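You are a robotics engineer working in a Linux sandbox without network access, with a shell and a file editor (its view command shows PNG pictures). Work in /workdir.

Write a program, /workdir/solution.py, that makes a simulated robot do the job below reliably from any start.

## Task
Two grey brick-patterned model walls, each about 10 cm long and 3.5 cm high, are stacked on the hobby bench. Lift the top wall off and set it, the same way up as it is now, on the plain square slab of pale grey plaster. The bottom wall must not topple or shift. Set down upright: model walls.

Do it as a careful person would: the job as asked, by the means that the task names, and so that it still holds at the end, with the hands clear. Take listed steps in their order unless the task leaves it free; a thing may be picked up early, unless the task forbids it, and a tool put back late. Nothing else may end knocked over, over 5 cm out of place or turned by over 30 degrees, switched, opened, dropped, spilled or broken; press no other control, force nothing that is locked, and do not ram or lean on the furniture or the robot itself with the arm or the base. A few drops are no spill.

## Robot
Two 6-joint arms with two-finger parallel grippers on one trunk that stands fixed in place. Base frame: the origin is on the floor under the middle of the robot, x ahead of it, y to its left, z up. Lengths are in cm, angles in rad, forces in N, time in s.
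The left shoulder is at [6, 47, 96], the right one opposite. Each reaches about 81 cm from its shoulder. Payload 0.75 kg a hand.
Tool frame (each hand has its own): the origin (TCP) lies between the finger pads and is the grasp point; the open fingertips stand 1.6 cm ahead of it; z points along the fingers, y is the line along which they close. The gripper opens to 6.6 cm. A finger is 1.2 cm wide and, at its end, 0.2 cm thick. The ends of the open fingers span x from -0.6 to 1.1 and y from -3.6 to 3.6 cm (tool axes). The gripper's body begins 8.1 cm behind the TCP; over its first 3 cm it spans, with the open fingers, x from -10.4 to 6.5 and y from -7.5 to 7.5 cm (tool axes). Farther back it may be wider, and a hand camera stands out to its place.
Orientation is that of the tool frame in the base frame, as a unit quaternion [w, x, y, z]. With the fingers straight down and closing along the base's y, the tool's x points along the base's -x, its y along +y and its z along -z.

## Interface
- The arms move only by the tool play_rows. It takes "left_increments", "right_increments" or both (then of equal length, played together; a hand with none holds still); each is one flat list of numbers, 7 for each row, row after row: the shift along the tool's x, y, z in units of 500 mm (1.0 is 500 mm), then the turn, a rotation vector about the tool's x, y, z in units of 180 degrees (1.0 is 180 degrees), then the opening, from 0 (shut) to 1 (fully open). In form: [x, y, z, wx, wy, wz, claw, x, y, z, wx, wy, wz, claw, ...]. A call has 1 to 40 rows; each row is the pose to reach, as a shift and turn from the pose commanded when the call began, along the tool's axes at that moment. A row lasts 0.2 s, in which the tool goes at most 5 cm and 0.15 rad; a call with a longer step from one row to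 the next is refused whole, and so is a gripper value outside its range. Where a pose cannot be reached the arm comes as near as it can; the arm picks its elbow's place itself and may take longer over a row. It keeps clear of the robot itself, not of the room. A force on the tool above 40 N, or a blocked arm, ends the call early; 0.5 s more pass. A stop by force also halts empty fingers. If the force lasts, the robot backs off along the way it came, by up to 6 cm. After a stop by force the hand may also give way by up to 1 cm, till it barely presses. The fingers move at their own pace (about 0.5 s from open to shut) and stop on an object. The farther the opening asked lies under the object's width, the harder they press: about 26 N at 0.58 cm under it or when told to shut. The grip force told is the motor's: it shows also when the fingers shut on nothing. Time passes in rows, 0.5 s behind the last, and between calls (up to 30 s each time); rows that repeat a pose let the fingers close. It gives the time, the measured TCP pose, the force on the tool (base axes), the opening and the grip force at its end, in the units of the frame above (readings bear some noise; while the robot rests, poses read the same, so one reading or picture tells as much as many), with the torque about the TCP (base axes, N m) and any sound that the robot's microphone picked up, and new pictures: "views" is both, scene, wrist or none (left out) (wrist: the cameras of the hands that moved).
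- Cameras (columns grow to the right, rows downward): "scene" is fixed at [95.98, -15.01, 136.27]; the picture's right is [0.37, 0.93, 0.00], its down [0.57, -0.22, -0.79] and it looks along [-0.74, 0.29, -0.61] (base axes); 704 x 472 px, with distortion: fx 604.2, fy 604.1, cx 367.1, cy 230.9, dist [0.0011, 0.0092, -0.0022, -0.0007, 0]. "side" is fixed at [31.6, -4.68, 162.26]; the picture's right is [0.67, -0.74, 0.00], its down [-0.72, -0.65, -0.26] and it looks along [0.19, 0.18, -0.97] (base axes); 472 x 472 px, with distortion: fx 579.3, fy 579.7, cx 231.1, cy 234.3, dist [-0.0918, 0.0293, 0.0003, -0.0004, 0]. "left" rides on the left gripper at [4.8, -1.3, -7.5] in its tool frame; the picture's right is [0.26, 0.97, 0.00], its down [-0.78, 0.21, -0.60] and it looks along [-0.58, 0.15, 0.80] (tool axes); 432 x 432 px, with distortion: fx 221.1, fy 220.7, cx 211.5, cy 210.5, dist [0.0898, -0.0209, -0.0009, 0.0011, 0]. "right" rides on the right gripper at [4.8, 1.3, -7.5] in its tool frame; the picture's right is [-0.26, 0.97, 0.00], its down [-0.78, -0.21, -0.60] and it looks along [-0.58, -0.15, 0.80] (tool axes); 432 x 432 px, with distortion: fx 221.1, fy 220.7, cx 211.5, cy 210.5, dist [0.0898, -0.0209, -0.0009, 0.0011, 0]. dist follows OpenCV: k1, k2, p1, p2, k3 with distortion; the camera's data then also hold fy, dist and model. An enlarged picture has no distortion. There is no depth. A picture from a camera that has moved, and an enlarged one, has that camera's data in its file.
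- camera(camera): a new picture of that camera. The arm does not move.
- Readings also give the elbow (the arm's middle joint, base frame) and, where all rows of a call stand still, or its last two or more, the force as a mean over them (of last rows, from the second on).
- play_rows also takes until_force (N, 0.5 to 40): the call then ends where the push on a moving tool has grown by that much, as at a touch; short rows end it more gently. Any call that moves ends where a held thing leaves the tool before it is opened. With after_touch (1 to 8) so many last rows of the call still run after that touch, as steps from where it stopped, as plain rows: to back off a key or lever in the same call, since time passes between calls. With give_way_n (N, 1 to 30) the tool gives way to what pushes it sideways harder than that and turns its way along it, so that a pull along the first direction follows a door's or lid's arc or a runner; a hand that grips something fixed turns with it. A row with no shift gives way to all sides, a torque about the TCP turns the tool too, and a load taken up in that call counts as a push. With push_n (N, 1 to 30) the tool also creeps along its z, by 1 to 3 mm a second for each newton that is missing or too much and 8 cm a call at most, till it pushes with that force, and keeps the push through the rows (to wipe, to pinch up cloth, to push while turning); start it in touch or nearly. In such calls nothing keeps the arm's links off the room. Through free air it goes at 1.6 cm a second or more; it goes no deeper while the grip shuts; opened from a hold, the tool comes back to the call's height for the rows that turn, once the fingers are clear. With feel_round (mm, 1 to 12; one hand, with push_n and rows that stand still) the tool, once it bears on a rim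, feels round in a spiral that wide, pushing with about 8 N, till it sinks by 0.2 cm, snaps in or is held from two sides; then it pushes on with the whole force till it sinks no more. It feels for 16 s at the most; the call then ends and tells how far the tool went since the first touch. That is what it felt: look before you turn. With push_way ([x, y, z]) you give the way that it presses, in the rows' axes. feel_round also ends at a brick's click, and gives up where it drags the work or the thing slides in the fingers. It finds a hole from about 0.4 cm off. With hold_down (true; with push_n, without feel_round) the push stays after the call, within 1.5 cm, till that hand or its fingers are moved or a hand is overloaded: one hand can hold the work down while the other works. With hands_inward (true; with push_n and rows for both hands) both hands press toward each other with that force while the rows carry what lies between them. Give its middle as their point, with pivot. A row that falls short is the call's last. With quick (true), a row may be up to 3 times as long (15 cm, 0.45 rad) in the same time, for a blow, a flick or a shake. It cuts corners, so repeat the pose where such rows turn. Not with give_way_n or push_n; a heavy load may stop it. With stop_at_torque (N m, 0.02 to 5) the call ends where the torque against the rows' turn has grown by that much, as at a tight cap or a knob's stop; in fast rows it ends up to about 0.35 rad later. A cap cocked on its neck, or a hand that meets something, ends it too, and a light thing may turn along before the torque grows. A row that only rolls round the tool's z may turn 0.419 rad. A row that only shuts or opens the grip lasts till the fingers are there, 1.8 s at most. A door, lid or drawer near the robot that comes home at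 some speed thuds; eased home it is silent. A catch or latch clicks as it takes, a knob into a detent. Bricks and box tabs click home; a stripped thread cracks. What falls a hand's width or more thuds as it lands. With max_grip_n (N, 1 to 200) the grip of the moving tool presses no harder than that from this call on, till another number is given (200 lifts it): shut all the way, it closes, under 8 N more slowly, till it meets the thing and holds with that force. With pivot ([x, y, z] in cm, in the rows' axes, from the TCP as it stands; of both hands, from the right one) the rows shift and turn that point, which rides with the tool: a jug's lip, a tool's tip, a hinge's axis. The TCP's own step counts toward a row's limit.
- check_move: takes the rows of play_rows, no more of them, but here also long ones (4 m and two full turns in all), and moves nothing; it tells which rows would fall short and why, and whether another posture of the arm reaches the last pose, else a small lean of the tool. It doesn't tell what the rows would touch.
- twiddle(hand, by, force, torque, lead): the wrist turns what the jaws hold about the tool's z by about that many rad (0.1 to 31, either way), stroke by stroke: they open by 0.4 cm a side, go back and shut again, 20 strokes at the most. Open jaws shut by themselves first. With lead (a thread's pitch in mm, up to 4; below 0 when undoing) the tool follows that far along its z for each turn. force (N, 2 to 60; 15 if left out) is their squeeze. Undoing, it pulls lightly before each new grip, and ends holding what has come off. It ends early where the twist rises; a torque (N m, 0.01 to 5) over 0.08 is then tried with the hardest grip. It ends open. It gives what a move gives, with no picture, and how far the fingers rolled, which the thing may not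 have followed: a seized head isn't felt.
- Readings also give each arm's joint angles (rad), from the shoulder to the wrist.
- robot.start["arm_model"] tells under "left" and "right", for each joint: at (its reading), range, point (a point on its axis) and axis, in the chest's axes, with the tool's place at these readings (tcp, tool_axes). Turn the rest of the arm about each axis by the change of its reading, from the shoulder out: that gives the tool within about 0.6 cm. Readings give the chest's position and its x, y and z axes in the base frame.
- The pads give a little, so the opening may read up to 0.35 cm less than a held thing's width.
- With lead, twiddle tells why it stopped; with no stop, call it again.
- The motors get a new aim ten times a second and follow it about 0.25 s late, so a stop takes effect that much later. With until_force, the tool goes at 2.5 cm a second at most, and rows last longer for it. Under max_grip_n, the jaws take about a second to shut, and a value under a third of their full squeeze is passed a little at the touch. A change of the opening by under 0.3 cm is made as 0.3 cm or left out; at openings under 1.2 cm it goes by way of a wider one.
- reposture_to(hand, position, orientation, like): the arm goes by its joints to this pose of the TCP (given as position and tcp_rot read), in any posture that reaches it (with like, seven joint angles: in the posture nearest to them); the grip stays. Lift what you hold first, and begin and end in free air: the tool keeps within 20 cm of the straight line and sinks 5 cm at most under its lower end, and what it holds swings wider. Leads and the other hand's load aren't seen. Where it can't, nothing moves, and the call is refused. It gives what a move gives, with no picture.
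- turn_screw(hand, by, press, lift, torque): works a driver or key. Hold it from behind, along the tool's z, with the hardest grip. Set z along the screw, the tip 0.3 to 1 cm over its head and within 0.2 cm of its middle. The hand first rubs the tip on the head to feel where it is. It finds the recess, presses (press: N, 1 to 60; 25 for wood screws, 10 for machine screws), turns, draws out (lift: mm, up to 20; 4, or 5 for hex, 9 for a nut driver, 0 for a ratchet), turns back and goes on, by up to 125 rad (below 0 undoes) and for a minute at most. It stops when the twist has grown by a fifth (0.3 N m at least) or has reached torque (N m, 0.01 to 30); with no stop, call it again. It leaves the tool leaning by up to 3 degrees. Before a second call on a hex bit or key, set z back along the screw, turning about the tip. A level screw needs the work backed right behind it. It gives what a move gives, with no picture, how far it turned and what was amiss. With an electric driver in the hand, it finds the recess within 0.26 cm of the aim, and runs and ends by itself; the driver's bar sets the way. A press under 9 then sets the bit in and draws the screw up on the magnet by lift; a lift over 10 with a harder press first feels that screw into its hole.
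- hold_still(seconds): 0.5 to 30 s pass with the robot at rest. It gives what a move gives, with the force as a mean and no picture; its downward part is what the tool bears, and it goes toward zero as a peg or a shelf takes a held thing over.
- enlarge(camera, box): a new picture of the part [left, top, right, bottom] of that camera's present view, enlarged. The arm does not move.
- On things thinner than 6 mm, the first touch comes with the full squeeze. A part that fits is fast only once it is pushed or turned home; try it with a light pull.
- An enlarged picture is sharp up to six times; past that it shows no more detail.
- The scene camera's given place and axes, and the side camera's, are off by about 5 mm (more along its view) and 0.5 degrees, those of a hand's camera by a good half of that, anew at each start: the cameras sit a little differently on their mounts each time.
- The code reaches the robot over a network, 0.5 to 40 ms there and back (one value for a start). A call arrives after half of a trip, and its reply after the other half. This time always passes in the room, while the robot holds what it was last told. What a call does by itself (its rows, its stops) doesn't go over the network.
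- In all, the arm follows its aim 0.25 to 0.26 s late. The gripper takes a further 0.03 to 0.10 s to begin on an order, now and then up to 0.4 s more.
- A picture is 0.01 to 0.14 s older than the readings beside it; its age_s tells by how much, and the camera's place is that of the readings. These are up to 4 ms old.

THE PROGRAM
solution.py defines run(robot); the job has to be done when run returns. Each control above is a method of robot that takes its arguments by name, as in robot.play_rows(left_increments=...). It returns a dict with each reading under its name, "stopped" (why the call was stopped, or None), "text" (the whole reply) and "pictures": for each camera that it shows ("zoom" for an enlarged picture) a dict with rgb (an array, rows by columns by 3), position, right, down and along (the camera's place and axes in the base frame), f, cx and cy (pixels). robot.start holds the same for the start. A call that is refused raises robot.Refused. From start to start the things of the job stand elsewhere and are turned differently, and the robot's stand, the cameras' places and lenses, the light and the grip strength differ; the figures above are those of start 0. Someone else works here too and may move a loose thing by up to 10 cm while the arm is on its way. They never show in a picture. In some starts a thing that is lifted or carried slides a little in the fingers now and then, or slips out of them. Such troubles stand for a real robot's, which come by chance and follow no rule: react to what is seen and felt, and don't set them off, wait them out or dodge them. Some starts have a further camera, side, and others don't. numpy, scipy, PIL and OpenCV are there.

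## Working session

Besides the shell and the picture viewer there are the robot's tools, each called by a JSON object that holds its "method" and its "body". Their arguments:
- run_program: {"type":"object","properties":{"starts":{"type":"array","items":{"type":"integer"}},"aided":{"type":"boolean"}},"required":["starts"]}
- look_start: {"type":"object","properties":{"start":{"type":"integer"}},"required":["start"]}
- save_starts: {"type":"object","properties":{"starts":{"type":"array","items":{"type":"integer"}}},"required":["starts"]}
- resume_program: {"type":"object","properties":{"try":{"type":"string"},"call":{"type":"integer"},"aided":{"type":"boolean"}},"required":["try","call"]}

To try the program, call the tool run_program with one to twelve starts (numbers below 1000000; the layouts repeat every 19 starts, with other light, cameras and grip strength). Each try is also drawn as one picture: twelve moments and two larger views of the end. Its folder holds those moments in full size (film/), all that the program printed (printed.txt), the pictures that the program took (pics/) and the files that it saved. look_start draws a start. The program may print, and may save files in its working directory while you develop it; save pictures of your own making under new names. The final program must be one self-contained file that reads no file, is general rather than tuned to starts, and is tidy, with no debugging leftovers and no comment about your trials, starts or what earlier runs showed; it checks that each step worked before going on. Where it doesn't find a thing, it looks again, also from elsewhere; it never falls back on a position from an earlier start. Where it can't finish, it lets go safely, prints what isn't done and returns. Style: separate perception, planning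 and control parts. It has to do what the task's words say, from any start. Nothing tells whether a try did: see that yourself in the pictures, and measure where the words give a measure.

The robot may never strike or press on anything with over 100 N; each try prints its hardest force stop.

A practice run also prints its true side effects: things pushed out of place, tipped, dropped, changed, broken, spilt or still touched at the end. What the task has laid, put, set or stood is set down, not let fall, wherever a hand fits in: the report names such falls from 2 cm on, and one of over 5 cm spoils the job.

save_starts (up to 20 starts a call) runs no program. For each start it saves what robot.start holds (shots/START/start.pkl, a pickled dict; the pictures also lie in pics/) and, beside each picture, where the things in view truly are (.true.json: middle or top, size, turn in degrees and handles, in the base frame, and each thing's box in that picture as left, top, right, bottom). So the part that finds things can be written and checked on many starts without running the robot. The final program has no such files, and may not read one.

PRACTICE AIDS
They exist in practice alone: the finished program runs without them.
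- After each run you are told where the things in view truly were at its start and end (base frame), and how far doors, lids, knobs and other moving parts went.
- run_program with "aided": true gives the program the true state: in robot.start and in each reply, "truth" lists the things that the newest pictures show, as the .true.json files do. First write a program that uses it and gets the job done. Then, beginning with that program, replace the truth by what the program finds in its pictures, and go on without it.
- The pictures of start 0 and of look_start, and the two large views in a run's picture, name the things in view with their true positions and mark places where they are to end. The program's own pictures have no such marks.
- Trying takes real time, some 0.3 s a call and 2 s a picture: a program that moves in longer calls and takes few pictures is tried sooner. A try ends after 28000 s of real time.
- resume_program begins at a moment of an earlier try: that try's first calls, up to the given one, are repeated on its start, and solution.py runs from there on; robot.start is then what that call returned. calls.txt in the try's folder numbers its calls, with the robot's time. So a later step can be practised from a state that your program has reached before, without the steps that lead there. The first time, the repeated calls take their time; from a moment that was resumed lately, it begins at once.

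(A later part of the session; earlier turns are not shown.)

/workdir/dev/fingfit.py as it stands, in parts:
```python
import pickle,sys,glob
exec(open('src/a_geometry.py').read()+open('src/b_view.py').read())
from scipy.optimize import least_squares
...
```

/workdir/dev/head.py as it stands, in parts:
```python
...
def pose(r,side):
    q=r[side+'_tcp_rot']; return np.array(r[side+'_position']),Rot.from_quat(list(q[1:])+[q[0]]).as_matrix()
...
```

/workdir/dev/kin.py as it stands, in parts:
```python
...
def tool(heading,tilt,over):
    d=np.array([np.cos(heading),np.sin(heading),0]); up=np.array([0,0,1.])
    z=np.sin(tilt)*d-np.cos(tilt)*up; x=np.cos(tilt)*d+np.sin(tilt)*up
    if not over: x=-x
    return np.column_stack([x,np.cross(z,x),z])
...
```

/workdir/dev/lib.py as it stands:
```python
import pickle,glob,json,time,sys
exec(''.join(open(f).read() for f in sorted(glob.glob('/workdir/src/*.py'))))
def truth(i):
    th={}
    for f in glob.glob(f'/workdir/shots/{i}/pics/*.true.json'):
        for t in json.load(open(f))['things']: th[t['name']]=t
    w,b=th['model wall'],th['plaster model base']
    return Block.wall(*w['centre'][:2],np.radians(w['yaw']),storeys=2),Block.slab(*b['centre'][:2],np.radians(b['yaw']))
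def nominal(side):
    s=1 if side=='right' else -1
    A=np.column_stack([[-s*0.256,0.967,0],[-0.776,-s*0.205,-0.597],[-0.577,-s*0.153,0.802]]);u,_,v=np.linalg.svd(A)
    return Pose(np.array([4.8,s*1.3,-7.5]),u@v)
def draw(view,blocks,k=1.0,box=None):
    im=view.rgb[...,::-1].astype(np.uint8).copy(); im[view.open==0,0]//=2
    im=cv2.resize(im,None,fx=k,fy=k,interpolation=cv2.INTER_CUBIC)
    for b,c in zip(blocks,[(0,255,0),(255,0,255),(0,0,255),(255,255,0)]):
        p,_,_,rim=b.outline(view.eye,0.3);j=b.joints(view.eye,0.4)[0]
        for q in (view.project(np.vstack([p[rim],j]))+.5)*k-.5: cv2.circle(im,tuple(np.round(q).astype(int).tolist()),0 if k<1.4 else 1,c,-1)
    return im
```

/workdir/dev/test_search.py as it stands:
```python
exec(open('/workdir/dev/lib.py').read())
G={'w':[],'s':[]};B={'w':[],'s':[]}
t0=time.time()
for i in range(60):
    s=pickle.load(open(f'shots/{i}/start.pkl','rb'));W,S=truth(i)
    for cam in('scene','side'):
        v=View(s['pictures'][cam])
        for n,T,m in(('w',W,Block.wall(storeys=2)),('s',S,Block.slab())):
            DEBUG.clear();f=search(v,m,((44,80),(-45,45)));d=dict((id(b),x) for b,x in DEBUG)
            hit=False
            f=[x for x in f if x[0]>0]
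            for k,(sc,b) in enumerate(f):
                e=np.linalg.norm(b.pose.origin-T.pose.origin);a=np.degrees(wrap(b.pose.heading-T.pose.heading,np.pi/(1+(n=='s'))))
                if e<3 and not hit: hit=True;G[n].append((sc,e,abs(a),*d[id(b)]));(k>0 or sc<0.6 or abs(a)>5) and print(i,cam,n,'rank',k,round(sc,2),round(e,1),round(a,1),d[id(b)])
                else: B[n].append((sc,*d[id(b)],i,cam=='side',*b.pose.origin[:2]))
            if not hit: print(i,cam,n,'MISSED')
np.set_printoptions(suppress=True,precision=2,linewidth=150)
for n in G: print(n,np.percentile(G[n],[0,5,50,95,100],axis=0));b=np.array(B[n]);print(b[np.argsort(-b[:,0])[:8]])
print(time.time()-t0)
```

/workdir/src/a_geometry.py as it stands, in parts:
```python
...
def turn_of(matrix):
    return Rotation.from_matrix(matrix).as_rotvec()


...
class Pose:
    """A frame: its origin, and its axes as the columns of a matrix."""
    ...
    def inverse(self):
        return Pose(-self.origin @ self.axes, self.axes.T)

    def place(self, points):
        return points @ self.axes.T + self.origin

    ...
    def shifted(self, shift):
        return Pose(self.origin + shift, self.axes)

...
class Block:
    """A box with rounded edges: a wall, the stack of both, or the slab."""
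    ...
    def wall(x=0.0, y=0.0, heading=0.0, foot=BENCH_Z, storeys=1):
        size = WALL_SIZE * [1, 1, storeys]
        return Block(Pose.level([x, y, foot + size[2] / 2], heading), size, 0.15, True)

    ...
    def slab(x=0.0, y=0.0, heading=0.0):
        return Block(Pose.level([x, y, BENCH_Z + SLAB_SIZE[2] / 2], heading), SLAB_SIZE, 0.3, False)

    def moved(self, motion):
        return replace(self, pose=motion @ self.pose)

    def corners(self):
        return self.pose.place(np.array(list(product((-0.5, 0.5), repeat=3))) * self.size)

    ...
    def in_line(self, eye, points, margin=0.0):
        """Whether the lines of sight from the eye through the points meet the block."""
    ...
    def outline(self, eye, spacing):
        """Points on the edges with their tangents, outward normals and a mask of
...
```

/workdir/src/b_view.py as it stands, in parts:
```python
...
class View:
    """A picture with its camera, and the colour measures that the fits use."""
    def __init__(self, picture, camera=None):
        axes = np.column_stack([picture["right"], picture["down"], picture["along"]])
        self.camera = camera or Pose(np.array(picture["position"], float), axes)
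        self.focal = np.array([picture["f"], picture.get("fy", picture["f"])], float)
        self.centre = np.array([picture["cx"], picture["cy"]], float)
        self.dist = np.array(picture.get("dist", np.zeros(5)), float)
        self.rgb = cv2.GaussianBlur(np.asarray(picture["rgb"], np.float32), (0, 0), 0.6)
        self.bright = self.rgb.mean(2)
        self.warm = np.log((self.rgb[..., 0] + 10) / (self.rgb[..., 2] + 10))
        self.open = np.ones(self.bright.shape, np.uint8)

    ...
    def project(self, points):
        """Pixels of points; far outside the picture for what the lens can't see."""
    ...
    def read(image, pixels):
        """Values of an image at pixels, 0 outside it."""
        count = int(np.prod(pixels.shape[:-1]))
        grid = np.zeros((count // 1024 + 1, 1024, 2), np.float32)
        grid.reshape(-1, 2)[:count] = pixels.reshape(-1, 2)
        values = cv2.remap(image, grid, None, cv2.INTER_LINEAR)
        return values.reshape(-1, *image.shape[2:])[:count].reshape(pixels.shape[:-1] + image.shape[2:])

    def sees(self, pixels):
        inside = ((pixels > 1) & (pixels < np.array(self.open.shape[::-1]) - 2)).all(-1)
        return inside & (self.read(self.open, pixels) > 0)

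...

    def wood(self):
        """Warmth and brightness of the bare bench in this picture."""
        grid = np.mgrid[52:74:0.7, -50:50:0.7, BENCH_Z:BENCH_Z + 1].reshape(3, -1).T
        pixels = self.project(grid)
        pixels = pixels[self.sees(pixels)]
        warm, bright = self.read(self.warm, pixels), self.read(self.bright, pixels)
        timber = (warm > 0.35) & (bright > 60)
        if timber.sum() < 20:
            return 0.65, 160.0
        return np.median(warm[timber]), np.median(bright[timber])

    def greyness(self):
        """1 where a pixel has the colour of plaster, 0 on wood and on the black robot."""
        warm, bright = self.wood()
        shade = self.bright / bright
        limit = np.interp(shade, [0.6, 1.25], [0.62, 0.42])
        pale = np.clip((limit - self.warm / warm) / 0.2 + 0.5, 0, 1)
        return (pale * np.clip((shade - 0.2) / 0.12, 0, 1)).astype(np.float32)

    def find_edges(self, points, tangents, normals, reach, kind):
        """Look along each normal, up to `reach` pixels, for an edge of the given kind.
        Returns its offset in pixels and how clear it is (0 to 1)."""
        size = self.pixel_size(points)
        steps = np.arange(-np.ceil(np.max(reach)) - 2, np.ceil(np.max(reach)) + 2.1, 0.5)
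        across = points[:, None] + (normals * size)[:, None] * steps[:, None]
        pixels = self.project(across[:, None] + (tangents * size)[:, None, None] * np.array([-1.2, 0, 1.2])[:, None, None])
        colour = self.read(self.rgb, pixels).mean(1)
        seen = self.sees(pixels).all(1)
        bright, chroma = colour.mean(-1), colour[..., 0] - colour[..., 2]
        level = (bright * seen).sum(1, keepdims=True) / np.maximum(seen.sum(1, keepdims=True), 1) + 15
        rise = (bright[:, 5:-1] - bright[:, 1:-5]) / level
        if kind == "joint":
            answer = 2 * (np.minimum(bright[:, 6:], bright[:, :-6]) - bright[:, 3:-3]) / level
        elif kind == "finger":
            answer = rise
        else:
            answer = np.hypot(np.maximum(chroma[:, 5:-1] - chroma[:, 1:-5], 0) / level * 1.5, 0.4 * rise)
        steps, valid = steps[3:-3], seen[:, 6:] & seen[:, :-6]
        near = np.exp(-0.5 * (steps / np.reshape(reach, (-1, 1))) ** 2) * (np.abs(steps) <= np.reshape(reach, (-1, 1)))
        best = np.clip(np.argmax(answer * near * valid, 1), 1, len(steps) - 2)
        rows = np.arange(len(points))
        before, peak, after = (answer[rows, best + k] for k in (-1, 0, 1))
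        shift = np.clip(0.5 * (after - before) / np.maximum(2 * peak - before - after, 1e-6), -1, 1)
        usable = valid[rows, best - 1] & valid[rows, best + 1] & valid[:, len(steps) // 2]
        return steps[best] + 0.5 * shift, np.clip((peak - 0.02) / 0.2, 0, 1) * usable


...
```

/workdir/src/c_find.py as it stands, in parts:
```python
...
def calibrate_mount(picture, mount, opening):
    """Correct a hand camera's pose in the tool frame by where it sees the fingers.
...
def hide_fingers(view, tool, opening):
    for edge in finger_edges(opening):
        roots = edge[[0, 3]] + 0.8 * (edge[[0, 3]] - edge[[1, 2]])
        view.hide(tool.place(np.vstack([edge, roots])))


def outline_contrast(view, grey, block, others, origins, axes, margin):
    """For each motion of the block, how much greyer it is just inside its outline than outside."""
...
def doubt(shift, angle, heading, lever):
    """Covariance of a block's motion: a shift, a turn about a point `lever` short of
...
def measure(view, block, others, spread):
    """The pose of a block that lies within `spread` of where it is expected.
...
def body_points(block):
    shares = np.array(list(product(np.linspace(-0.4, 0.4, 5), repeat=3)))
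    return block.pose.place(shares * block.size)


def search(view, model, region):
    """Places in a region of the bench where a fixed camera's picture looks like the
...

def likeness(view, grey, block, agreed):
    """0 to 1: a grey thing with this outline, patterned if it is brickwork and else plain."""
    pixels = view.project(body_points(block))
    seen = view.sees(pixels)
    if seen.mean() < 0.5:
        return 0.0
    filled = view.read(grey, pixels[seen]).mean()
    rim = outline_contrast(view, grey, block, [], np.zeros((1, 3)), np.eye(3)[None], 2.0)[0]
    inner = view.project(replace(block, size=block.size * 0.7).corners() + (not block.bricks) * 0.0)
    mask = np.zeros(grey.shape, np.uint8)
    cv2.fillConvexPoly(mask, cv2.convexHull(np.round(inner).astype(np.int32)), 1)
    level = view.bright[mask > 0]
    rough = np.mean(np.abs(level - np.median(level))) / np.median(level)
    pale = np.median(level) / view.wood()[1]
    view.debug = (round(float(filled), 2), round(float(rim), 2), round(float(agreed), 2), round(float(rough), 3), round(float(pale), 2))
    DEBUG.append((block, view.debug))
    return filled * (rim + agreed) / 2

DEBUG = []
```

View /workdir/v.png

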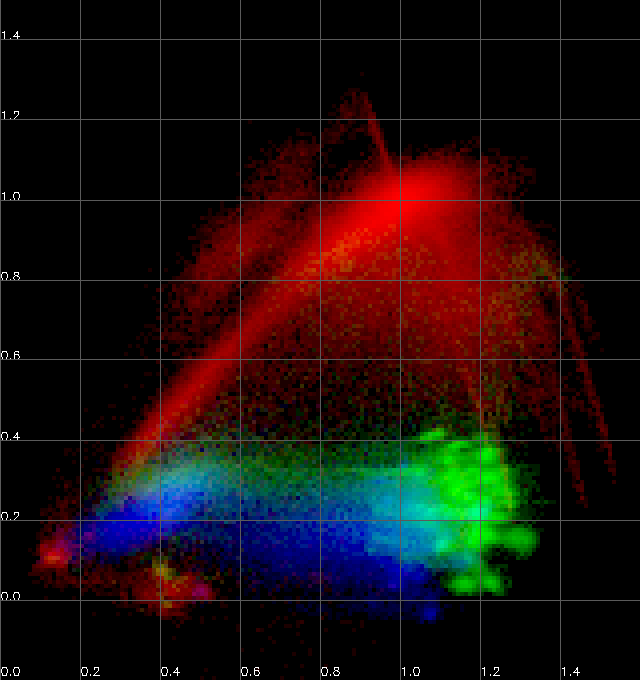

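```bash
cd /workdir; python3 - <<'E'
s=open('src/b_view.py').read()
a=s.index('    def wood(self):');b=s.index('    def find_edges')
s=s[:a]+'''    def wood(self):
        """Brightness and chroma of the bare bench in this picture."""
        pixels = self.project(np.mgrid[52:74:0.7, -50:50:0.7, BENCH_Z:BENCH_Z + 1].reshape(3, -1).T)
        pixels = pixels[self.sees(pixels)]
        bright, chroma = self.read(self.bright, pixels), self.read(self.chroma, pixels)
        timber = (chroma > 0.35 * bright) & (bright > 60)
        if timber.sum() < 20:
            return 160.0, 100.0
        return np.median(bright[timber]), np.median(chroma[timber])

    def greyness(self):
        """1 where a pixel has the colour of plaster, 0 on wood and on what is black."""
        bright, chroma = self.wood()
        shade = self.bright / bright
        limit = np.interp(shade, [0.2, 0.5, 1.2, 1.45], [0.2, 0.44, 0.48, 0.25])
        pale = np.clip((limit - self.chroma / chroma) / 0.16 + 0.5, 0, 1)
        return (pale * np.clip((shade - 0.15) / 0.1, 0, 1)).astype(np.float32)

'''+s[b:]
s=s.replace("        self.warm = np.log((self.rgb[..., 0] + 10) / (self.rgb[..., 2] + 10))\n","        self.chroma = self.rgb[..., 0] - self.rgb[..., 2]\n")
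open('src/b_view.py','w').write(s)
s=open('src/c_find.py').read()
s=s.replace("view.wood()[1]","view.wood()[0]")
open('src/c_find.py','w').write(s)
E
sed -i 's/if e<3 and/if e<4 and/' dev/test_search.py; python3 dev/test_search.py | cut -c1-150 | tail -45
cat > dev/test_hand.py <<'E'
exec(open('/workdir/dev/lib.py').read())
np.set_printoptions(suppress=True,precision=2,linewidth=170)
ims=[]
for st in (0,1,3,6,7,9,10,15):
    L=pickle.load(open(f'runs/004_start{st}/log.pkl','rb'));W,S=truth(st);s=pickle.load(open(f'shots/{st}/start.pkl','rb'))
    M={}
    for side,k in(('left',0),('right',4)):
        M[side],ag=calibrate_mount(s['pictures'][side],nominal(side),6.6);m2,ag2=calibrate_mount(L[k]['r']['pictures'][side],nominal(side),6.6)
        if side=='left': print(st,side,M[side].origin,m2.origin,round(ag,2),round(ag2,2))
    for o in L[8:]:
        side=o['side'];p=o['r']['pictures'][side];tool=View(p).camera@nominal(side).inverse();v=View(p,tool@M[side]);hide_fingers(v,tool,6.6)
        b,other=(W,S) if side=='left' else (S,W)
        t0=time.time();m,ag=measure(v,b,[other],doubt(1.2,0.05,0.03,b.pose.origin-tool.origin))
        true=m.inverse()@tool
        print('  ',o['tag'],'tcp err',true.origin-tool.origin,'rot',np.degrees(turn_of(m.inverse().axes)),'ag %.2f'%ag)
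        if st in(0,7,9): ims.append(cv2.resize(draw(v,[b.moved(m),other.moved(m)])[:240,96:336],(240,240)))
cv2.imwrite('v.png',np.vstack([np.hstack(ims[k*8:k*8+8]) for k in range(3)]));print(time.time()-t0)
E
python3 dev/test_hand.py
```

```text
19 scene s rank 1 0.55 1.6 0.6 (0.9, 0.51, 0.71, 0.107, 1.21)
21 scene s rank 0 0.44 0.2 -0.6 (0.99, 0.35, 0.54, 0.011, 1.16)
40 scene s rank 0 0.51 2.1 -0.5 (1.0, 0.49, 0.53, 0.034, 1.19)
42 scene s rank 0 0.55 1.0 1.3 (0.99, 0.48, 0.64, 0.071, 1.04)
52 scene s rank 0 0.51 1.3 0.4 (0.96, 0.52, 0.54, 0.07, 1.0)
w [[0.65 0.04 0.   0.85 0.51 0.76 0.04 0.38]
 [0.8  0.1  0.02 0.95 0.65 0.92 0.06 0.41]
 [0.94 0.58 0.24 1.   0.9  1.   0.15 0.86]
 [1.   1.39 0.87 1.   1.   1.   0.5  1.01]
 [1.   2.95 1.69 1.   1.   1.   0.58 1.05]]
[[  0.8    1.     0.73   0.87   0.1    0.77  44.     1.    76.7   12.4 ]
 [  0.77   1.     0.75   0.79   0.09   0.77  44.     1.    76.78  21.54]
 [  0.75   0.99   0.61   0.9    0.32   0.88  18.     1.    77.5  -43.01]
 [  0.69   1.     0.59   0.78   0.13   0.64  16.     1.    77.85  33.06]
 [  0.67   1.     0.5    0.85   0.17   0.67   8.     1.    76.26  28.35]
 [  0.66   1.     0.56   0.76   0.16   0.66  18.     1.    76.71  37.76]
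 [  0.66   1.     0.5    0.81   0.16   0.65   5.     1.    76.97  42.7 ]
 [  0.65   1.     0.59   0.72   0.14   0.73  54.     0.    77.83   6.52]]
s [[0.44 0.03 0.   0.9  0.35 0.53 0.01 0.98]
 [0.66 0.14 0.02 0.96 0.58 0.73 0.01 1.01]
 [0.97 0.61 0.34 1.   0.96 1.   0.02 1.14]
 [1.   1.58 0.86 1.   1.   1.   0.07 1.24]
 [1.   3.05 1.53 1.   1.   1.   0.11 1.29]]
[[ 0.74  0.99  0.59  0.9   0.16  0.63 16.    1.   81.17 32.71]
 [ 0.69  0.99  0.65  0.75  0.11  0.59 52.    1.   80.14 38.76]
 [ 0.68  0.94  0.56  0.89  0.17  0.72 10.    0.   80.69 21.33]
 [ 0.68  0.97  0.62  0.78  0.14  0.59  2.    1.   80.36 43.72]
 [ 0.67  0.98  0.7   0.68  0.11  0.6  23.    1.   79.61 44.2 ]
 [ 0.66  0.99  0.58  0.75  0.2   0.67 29.    0.   81.16 21.04]
 [ 0.65  0.98  0.59  0.75  0.13  0.6  44.    1.   79.07 37.49]
 [ 0.65  0.97  0.54  0.8   0.12  0.61 52.    1.   80.11 32.72]]
42.88915228843689
0 left [ 4.94 -1.32 -7.91] [ 4.95 -1.32 -7.91] 0.95 1.0
   look tcp err [ 0.08  0.02 -0.27] rot [-0.2  -1.09 -0.26] ag 0.87
   pre tcp err [ 0.01 -0.04 -0.25] rot [ 0.01 -1.02 -0.05] ag 0.88
   pre tcp err [ 0.08  0.01 -0.16] rot [ 0.08 -1.32 -0.47] ag 0.87
   pre tcp err [ 0.09  0.   -0.14] rot [ 0.16 -1.39 -0.4 ] ag 0.93
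   pre tcp err [ 0.08 -0.05 -0.15] rot [ 0.1  -1.43 -0.63] ag 0.92
   slab tcp err [ 0.22 -0.05 -0.33] rot [-0.58  0.45 -2.16] ag 0.97
   slab tcp err [ 0.41 -0.24 -0.4 ] rot [-0.47  0.37 -2.  ] ag 0.95
   slab tcp err [ 0.51 -0.65 -0.28] rot [ 0.38  1.17 -1.17] ag 1.00
1 left [ 4.7  -1.23 -7.29] [ 4.7  -1.23 -7.29] 0.96 0.96
   look tcp err [-0.11 -0.02 -0.09] rot [-0.04 -3.04 -3.89] ag 0.96
   pre tcp err [ 0.12 -0.12 -0.24] rot [-0.53 -3.33 -3.48] ag 0.99
   pre tcp err [ 0.09 -0.13 -0.22] rot [-0.59 -3.65 -3.51] ag 0.99
   pre tcp err [-0.11 -0.05 -0.11] rot [ 0.02 -5.6  -2.69] ag 1.00
   pre tcp err [ 0.17 -0.24 -0.21] rot [-0.66 -2.17 -3.49] ag 0.97
   slab tcp err [-0.19  0.13 -0.44] rot [ 1.8   3.11 -4.2 ] ag 1.00
   slab tcp err [-0.08  0.1  -0.49] rot [ 2.23  3.07 -4.32] ag 1.00
   slab tcp err [ 0.02  0.07 -0.45] rot [ 1.88  3.17 -4.35] ag 0.99
3 left [ 4.46 -1.23 -7.25] [ 4.46 -1.23 -7.25] 0.91 1.0
   look tcp err [-0.1  -0.   -0.13] rot [ 0.31 -0.14  2.35] ag 0.84
   pre tcp err [-0.13  0.04 -0.31] rot [0.39 0.63 1.62] ag 0.98
   pre tcp err [-0.08 -0.   -0.25] rot [0.4  0.72 1.54] ag 0.96
   pre tcp err [-0.1  0.  -0.2] rot [0.51 0.73 1.59] ag 0.97
   pre tcp err [ 0.03 -0.24 -0.33] rot [-0.13  0.97  1.06] ag 0.92
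   slab tcp err [-0.16  0.4  -0.04] rot [-0.88 -1.9  -0.38] ag 0.97
   slab tcp err [ 0.02  0.07 -0.  ] rot [-0.34 -1.87  0.2 ] ag 0.95
   slab tcp err [ 0.07 -0.32  0.2 ] rot [-0.01 -0.83  0.52] ag 1.00
6 left [ 4.79 -1.23 -7.64] [ 4.79 -1.23 -7.64] 0.96 1.0
   look tcp err [-0.03 -0.13  0.45] rot [-3.07 -0.97  2.84] ag 0.96
   pre tcp err [0.28 0.31 0.58] rot [-2.15 -0.72  3.75] ag 1.00
   pre tcp err [0.37 0.32 0.55] rot [-2.24 -0.42  3.86] ag 0.99
   pre tcp err [0.4  0.36 0.59] rot [-2.13 -0.36  3.93] ag 0.97
   pre tcp err [0.46 0.21 0.55] rot [-2.5   0.03  3.73] ag 0.99
   slab tcp err [-0.05  0.68 -0.85] rot [-2.06 -0.1  -0.01] ag 0.97
   slab tcp err [-0.06  0.59 -0.72] rot [-2.21 -0.06 -0.25] ag 0.97
   slab tcp err [-0.    0.13 -0.46] rot [-1.73  0.89  0.31] ag 1.00
7 left [ 4.98 -0.89 -7.37] [ 4.99 -0.89 -7.37] 0.88 1.0
   look tcp err [-0.12  0.02 -0.25] rot [ 0.6  -0.22  0.97] ag 0.85
   pre tcp err [ 0.03 -0.21 -0.4 ] rot [ 0.27  1.02 -0.04] ag 0.84
   pre tcp err [-0.2  -0.16 -0.28] rot [ 0.75 -0.43  0.76] ag 0.88
   pre tcp err [-0.17 -0.15 -0.27] rot [ 0.79 -0.63  0.78] ag 0.91
   pre tcp err [-0.28 -0.19 -0.28] rot [ 0.86 -3.15  0.95] ag 0.93
   slab tcp err [-0.38  0.73  0.47] rot [ 0.81 -3.07 -0.35] ag 1.00
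   slab tcp err [-0.41  0.59  0.49] rot [ 0.85 -3.13 -0.28] ag 0.93
   slab tcp err [-0.41  0.27  0.6 ] rot [ 1.36 -2.52  0.03] ag 0.99
9 left [ 4.43 -1.23 -7.24] [ 4.44 -1.23 -7.23] 0.93 1.0
   look tcp err [ 0.01 -0.11 -0.89] rot [ 2.63 -1.23 -1.31] ag 0.95
   pre tcp err [-0.42 -0.48 -1.17] rot [ 3.19 -1.27 -1.77] ag 0.97
   pre tcp err [-0.45 -0.51 -1.07] rot [ 3.4  -1.55 -2.05] ag 0.99
   pre tcp err [-0.45 -0.51 -1.05] rot [ 3.45 -1.83 -1.97] ag 0.98
   pre tcp err [-0.31 -0.75 -1.21] rot [ 2.42 -1.55 -2.66] ag 0.99
   slab tcp err [ 0.08 -0.73  0.24] rot [-1.2  -1.7   0.85] ag 1.00
   slab tcp err [ 0.06 -0.77  0.26] rot [-1.44 -2.03  0.89] ag 0.96
   slab tcp err [ 0.16 -0.78  0.26] rot [-1.34 -1.71  1.04] ag 1.00
10 left [ 4.57 -1.32 -7.8 ] [ 4.57 -1.32 -7.82] 0.96 1.0
   look tcp err [-0.15 -0.32  0.47] rot [-2.51 -3.43  1.33] ag 0.91
   pre tcp err [0.25 0.16 0.23] rot [-1.16 -2.88  3.12] ag 0.94
   pre tcp err [0.24 0.23 0.33] rot [-1.19 -2.94  3.08] ag 0.90
   pre tcp err [0.24 0.23 0.43] rot [-1.04 -2.84  3.16] ag 0.88
   pre tcp err [0.27 0.06 0.4 ] rot [-1.69 -2.49  2.98] ag 0.99
   slab tcp err [-0.21  1.08 -0.46] rot [-3.16 -3.14  2.76] ag 0.97
   slab tcp err [-0.18  0.94 -0.3 ] rot [-3.09 -3.06  3.06] ag 0.95
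   slab tcp err [-0.16  0.54 -0.01] rot [-2.51 -1.84  3.36] ag 0.97
15 left [ 5.17 -1.48 -7.83] [ 5.16 -1.48 -7.85] 0.89 1.0
   look tcp err [-0.16 -0.09  0.02] rot [-0.21 -2.95  0.2 ] ag 0.87
   pre tcp err [-0.07  0.24 -0.27] rot [ 0.32 -2.67  1.22] ag 0.95
   pre tcp err [-0.07  0.25 -0.19] rot [ 0.42 -2.85  1.1 ] ag 0.96
   pre tcp err [-0.07  0.22 -0.13] rot [ 0.38 -2.93  1.12] ag 0.97
   pre tcp err [-0.04  0.1  -0.15] rot [ 0.14 -2.95  0.86] ag 0.96
   slab tcp err [-0.25  0.5  -0.06] rot [-0.8  -1.37 -0.77] ag 0.95
   slab tcp err [-0.09  0.27 -0.13] rot [-0.44 -1.52 -0.31] ag 0.95
   slab tcp err [-0.03 -0.08  0.02] rot [ 0.14 -0.71 -0.08] ag 1.00
0.15199065208435059
```

View /workdir/v.png

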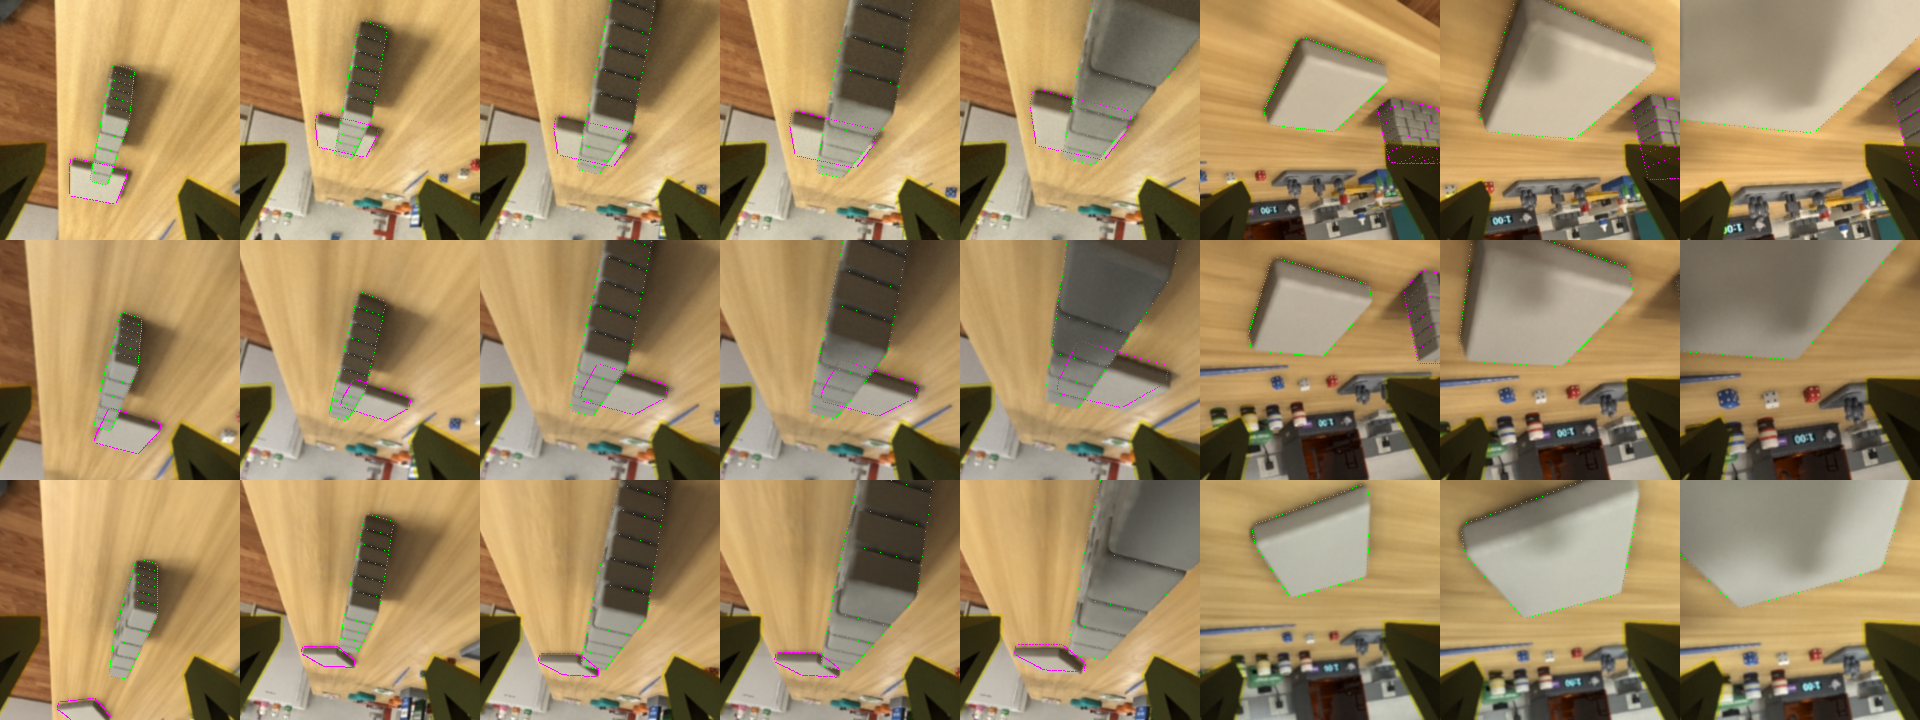

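```bash
cd /workdir
python3 - <<'E'
s=open('src/c_find.py').read()
a=s.index('def likeness(')
s=s[:a]+'''def likeness(view, grey, block, agreed):
    """0 to 1: how well the picture shows a grey thing with this block's outline.
    The slab must also be pale and plain."""
    pixels = view.project(body_points(block))
    seen = view.sees(pixels)
    if seen.mean() < 0.4:
        return 0.0
    rim = outline_contrast(view, grey, block, [], np.zeros((1, 3)), np.eye(3)[None], 2.0)[0]
    score = view.read(grey, pixels[seen]).mean() * (rim + agreed) / 2
    if block.bricks:
        return score
    top = block.pose.place(np.mgrid[-3.5:3.6:0.5, -3.5:3.6:0.5, 0:1].reshape(3, -1).T + UP * block.size[2] / 2)
    pixels = view.project(top)
    level = view.read(view.bright, pixels[view.sees(pixels)])
    if len(level) < 30:
        return 0.0
    pale = np.clip((np.median(level) / view.wood()[0] - 0.65) / 0.25, 0, 1)
    plain = np.clip((0.16 - np.mean(np.abs(level / np.median(level) - 1))) / 0.08, 0, 1)
    return pale * plain * (score + 0.5) / 1.5


class ClearBench:
    """A map of how far each place on the bench is from its edge and from other things."""
    CELL = 0.5
    CORNER = np.array([36.0, -60.0])
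    SHAPE = (100, 240)

    def __init__(self, sightings):
        """Each sighting is a view and the known blocks that stand in it."""
        cells = np.indices(self.SHAPE).transpose(1, 2, 0) * self.CELL + self.CORNER
        points = np.dstack([cells, np.full(self.SHAPE, BENCH_Z)])
        bare, taken = np.zeros(self.SHAPE, bool), np.zeros(self.SHAPE, bool)
        for view, blocks in sightings:
            pixels = view.project(points)
            seen = view.sees(pixels)
            for block in blocks:
                seen &= ~block.in_line(view.eye, points, 0.8)
            red, green, blue = np.moveaxis(view.read(view.rgb, pixels), -1, 0)
            bright, chroma = view.wood()
            hue = (red - green) / np.maximum(red - blue, 1)
            coloured = seen & (view.read(view.greyness(), pixels) < 0.5) & (red > 0.4 * bright)
            middle = coloured & (cells[..., 0] > 56) & (cells[..., 0] < 72) & (red - blue > 0.7 * chroma)
            if middle.sum() < 50:
                continue
            glare = (red + green + blue) / 3 > 1.1 * bright
            timber = seen & glare | coloured & (np.abs(hue - np.median(hue[middle])) < 0.1)
            bare |= timber
            taken |= seen & ~timber
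        bare = cv2.morphologyEx(bare.astype(np.uint8), cv2.MORPH_OPEN, np.ones((7, 7), np.uint8))
        top = np.zeros(self.SHAPE, np.uint8)
        if bare.any():
            cv2.fillConvexPoly(top, cv2.convexHull(cv2.findNonZero(bare)), 1)
        clutter = cv2.morphologyEx((taken & (bare == 0)).astype(np.uint8), cv2.MORPH_OPEN, np.ones((2, 2), np.uint8))
        self.room = cv2.distanceTransform(top & (1 - clutter), cv2.DIST_L2, 5) * self.CELL

    def at(self, points):
        return View.read(self.room, ((points[..., :2] - self.CORNER) / self.CELL)[..., ::-1])


'''
open('src/c_find.py','w').write(s)
E
cat > dev/test_map.py <<'E'
exec(open('/workdir/dev/lib.py').read())
ims=[]
for i in range(60):
    s=pickle.load(open(f'shots/{i}/start.pkl','rb'));v=View(s['pictures']['scene']);T=truth(i)
    B=[search(v,m,((44,76),(-45,45)))[0] for m in(Block.wall(storeys=2),Block.slab())]
    e=[np.linalg.norm(b.pose.origin-t.pose.origin) for (sc,b),t in zip(B,T)]
    if max(e)>3.2 or min(B[0][0],B[1][0])<.62: print(i,np.round(e,1),[round(float(b[0]),2) for b in B])
    v.camera=v.camera.shifted(T[0].pose.origin-B[0][1].pose.origin);d=Pose(T[0].pose.origin-B[0][1].pose.origin,np.eye(3))
    m=ClearBench([(v,[b.moved(d) for _,b in B])]);im=cv2.applyColorMap(np.clip(m.room*30,0,255).astype(np.uint8),cv2.COLORMAP_HOT)
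    for t in T: cv2.polylines(im,[cv2.convexHull(((t.corners()[:,:2]-m.CORNER)/m.CELL)[:,::-1].astype(np.int32))],True,(255,0,0))
    im[28,::4]=(0,255,0);cv2.putText(im,str(i),(40,14),0,.5,(255,255,255));ims.append(im[:,40:200])
cv2.imwrite('v.png',np.vstack([np.hstack(ims[k*10:k*10+10]) for k in range(6)]))
E
python3 dev/test_map.py
```

```text
(no output)
```

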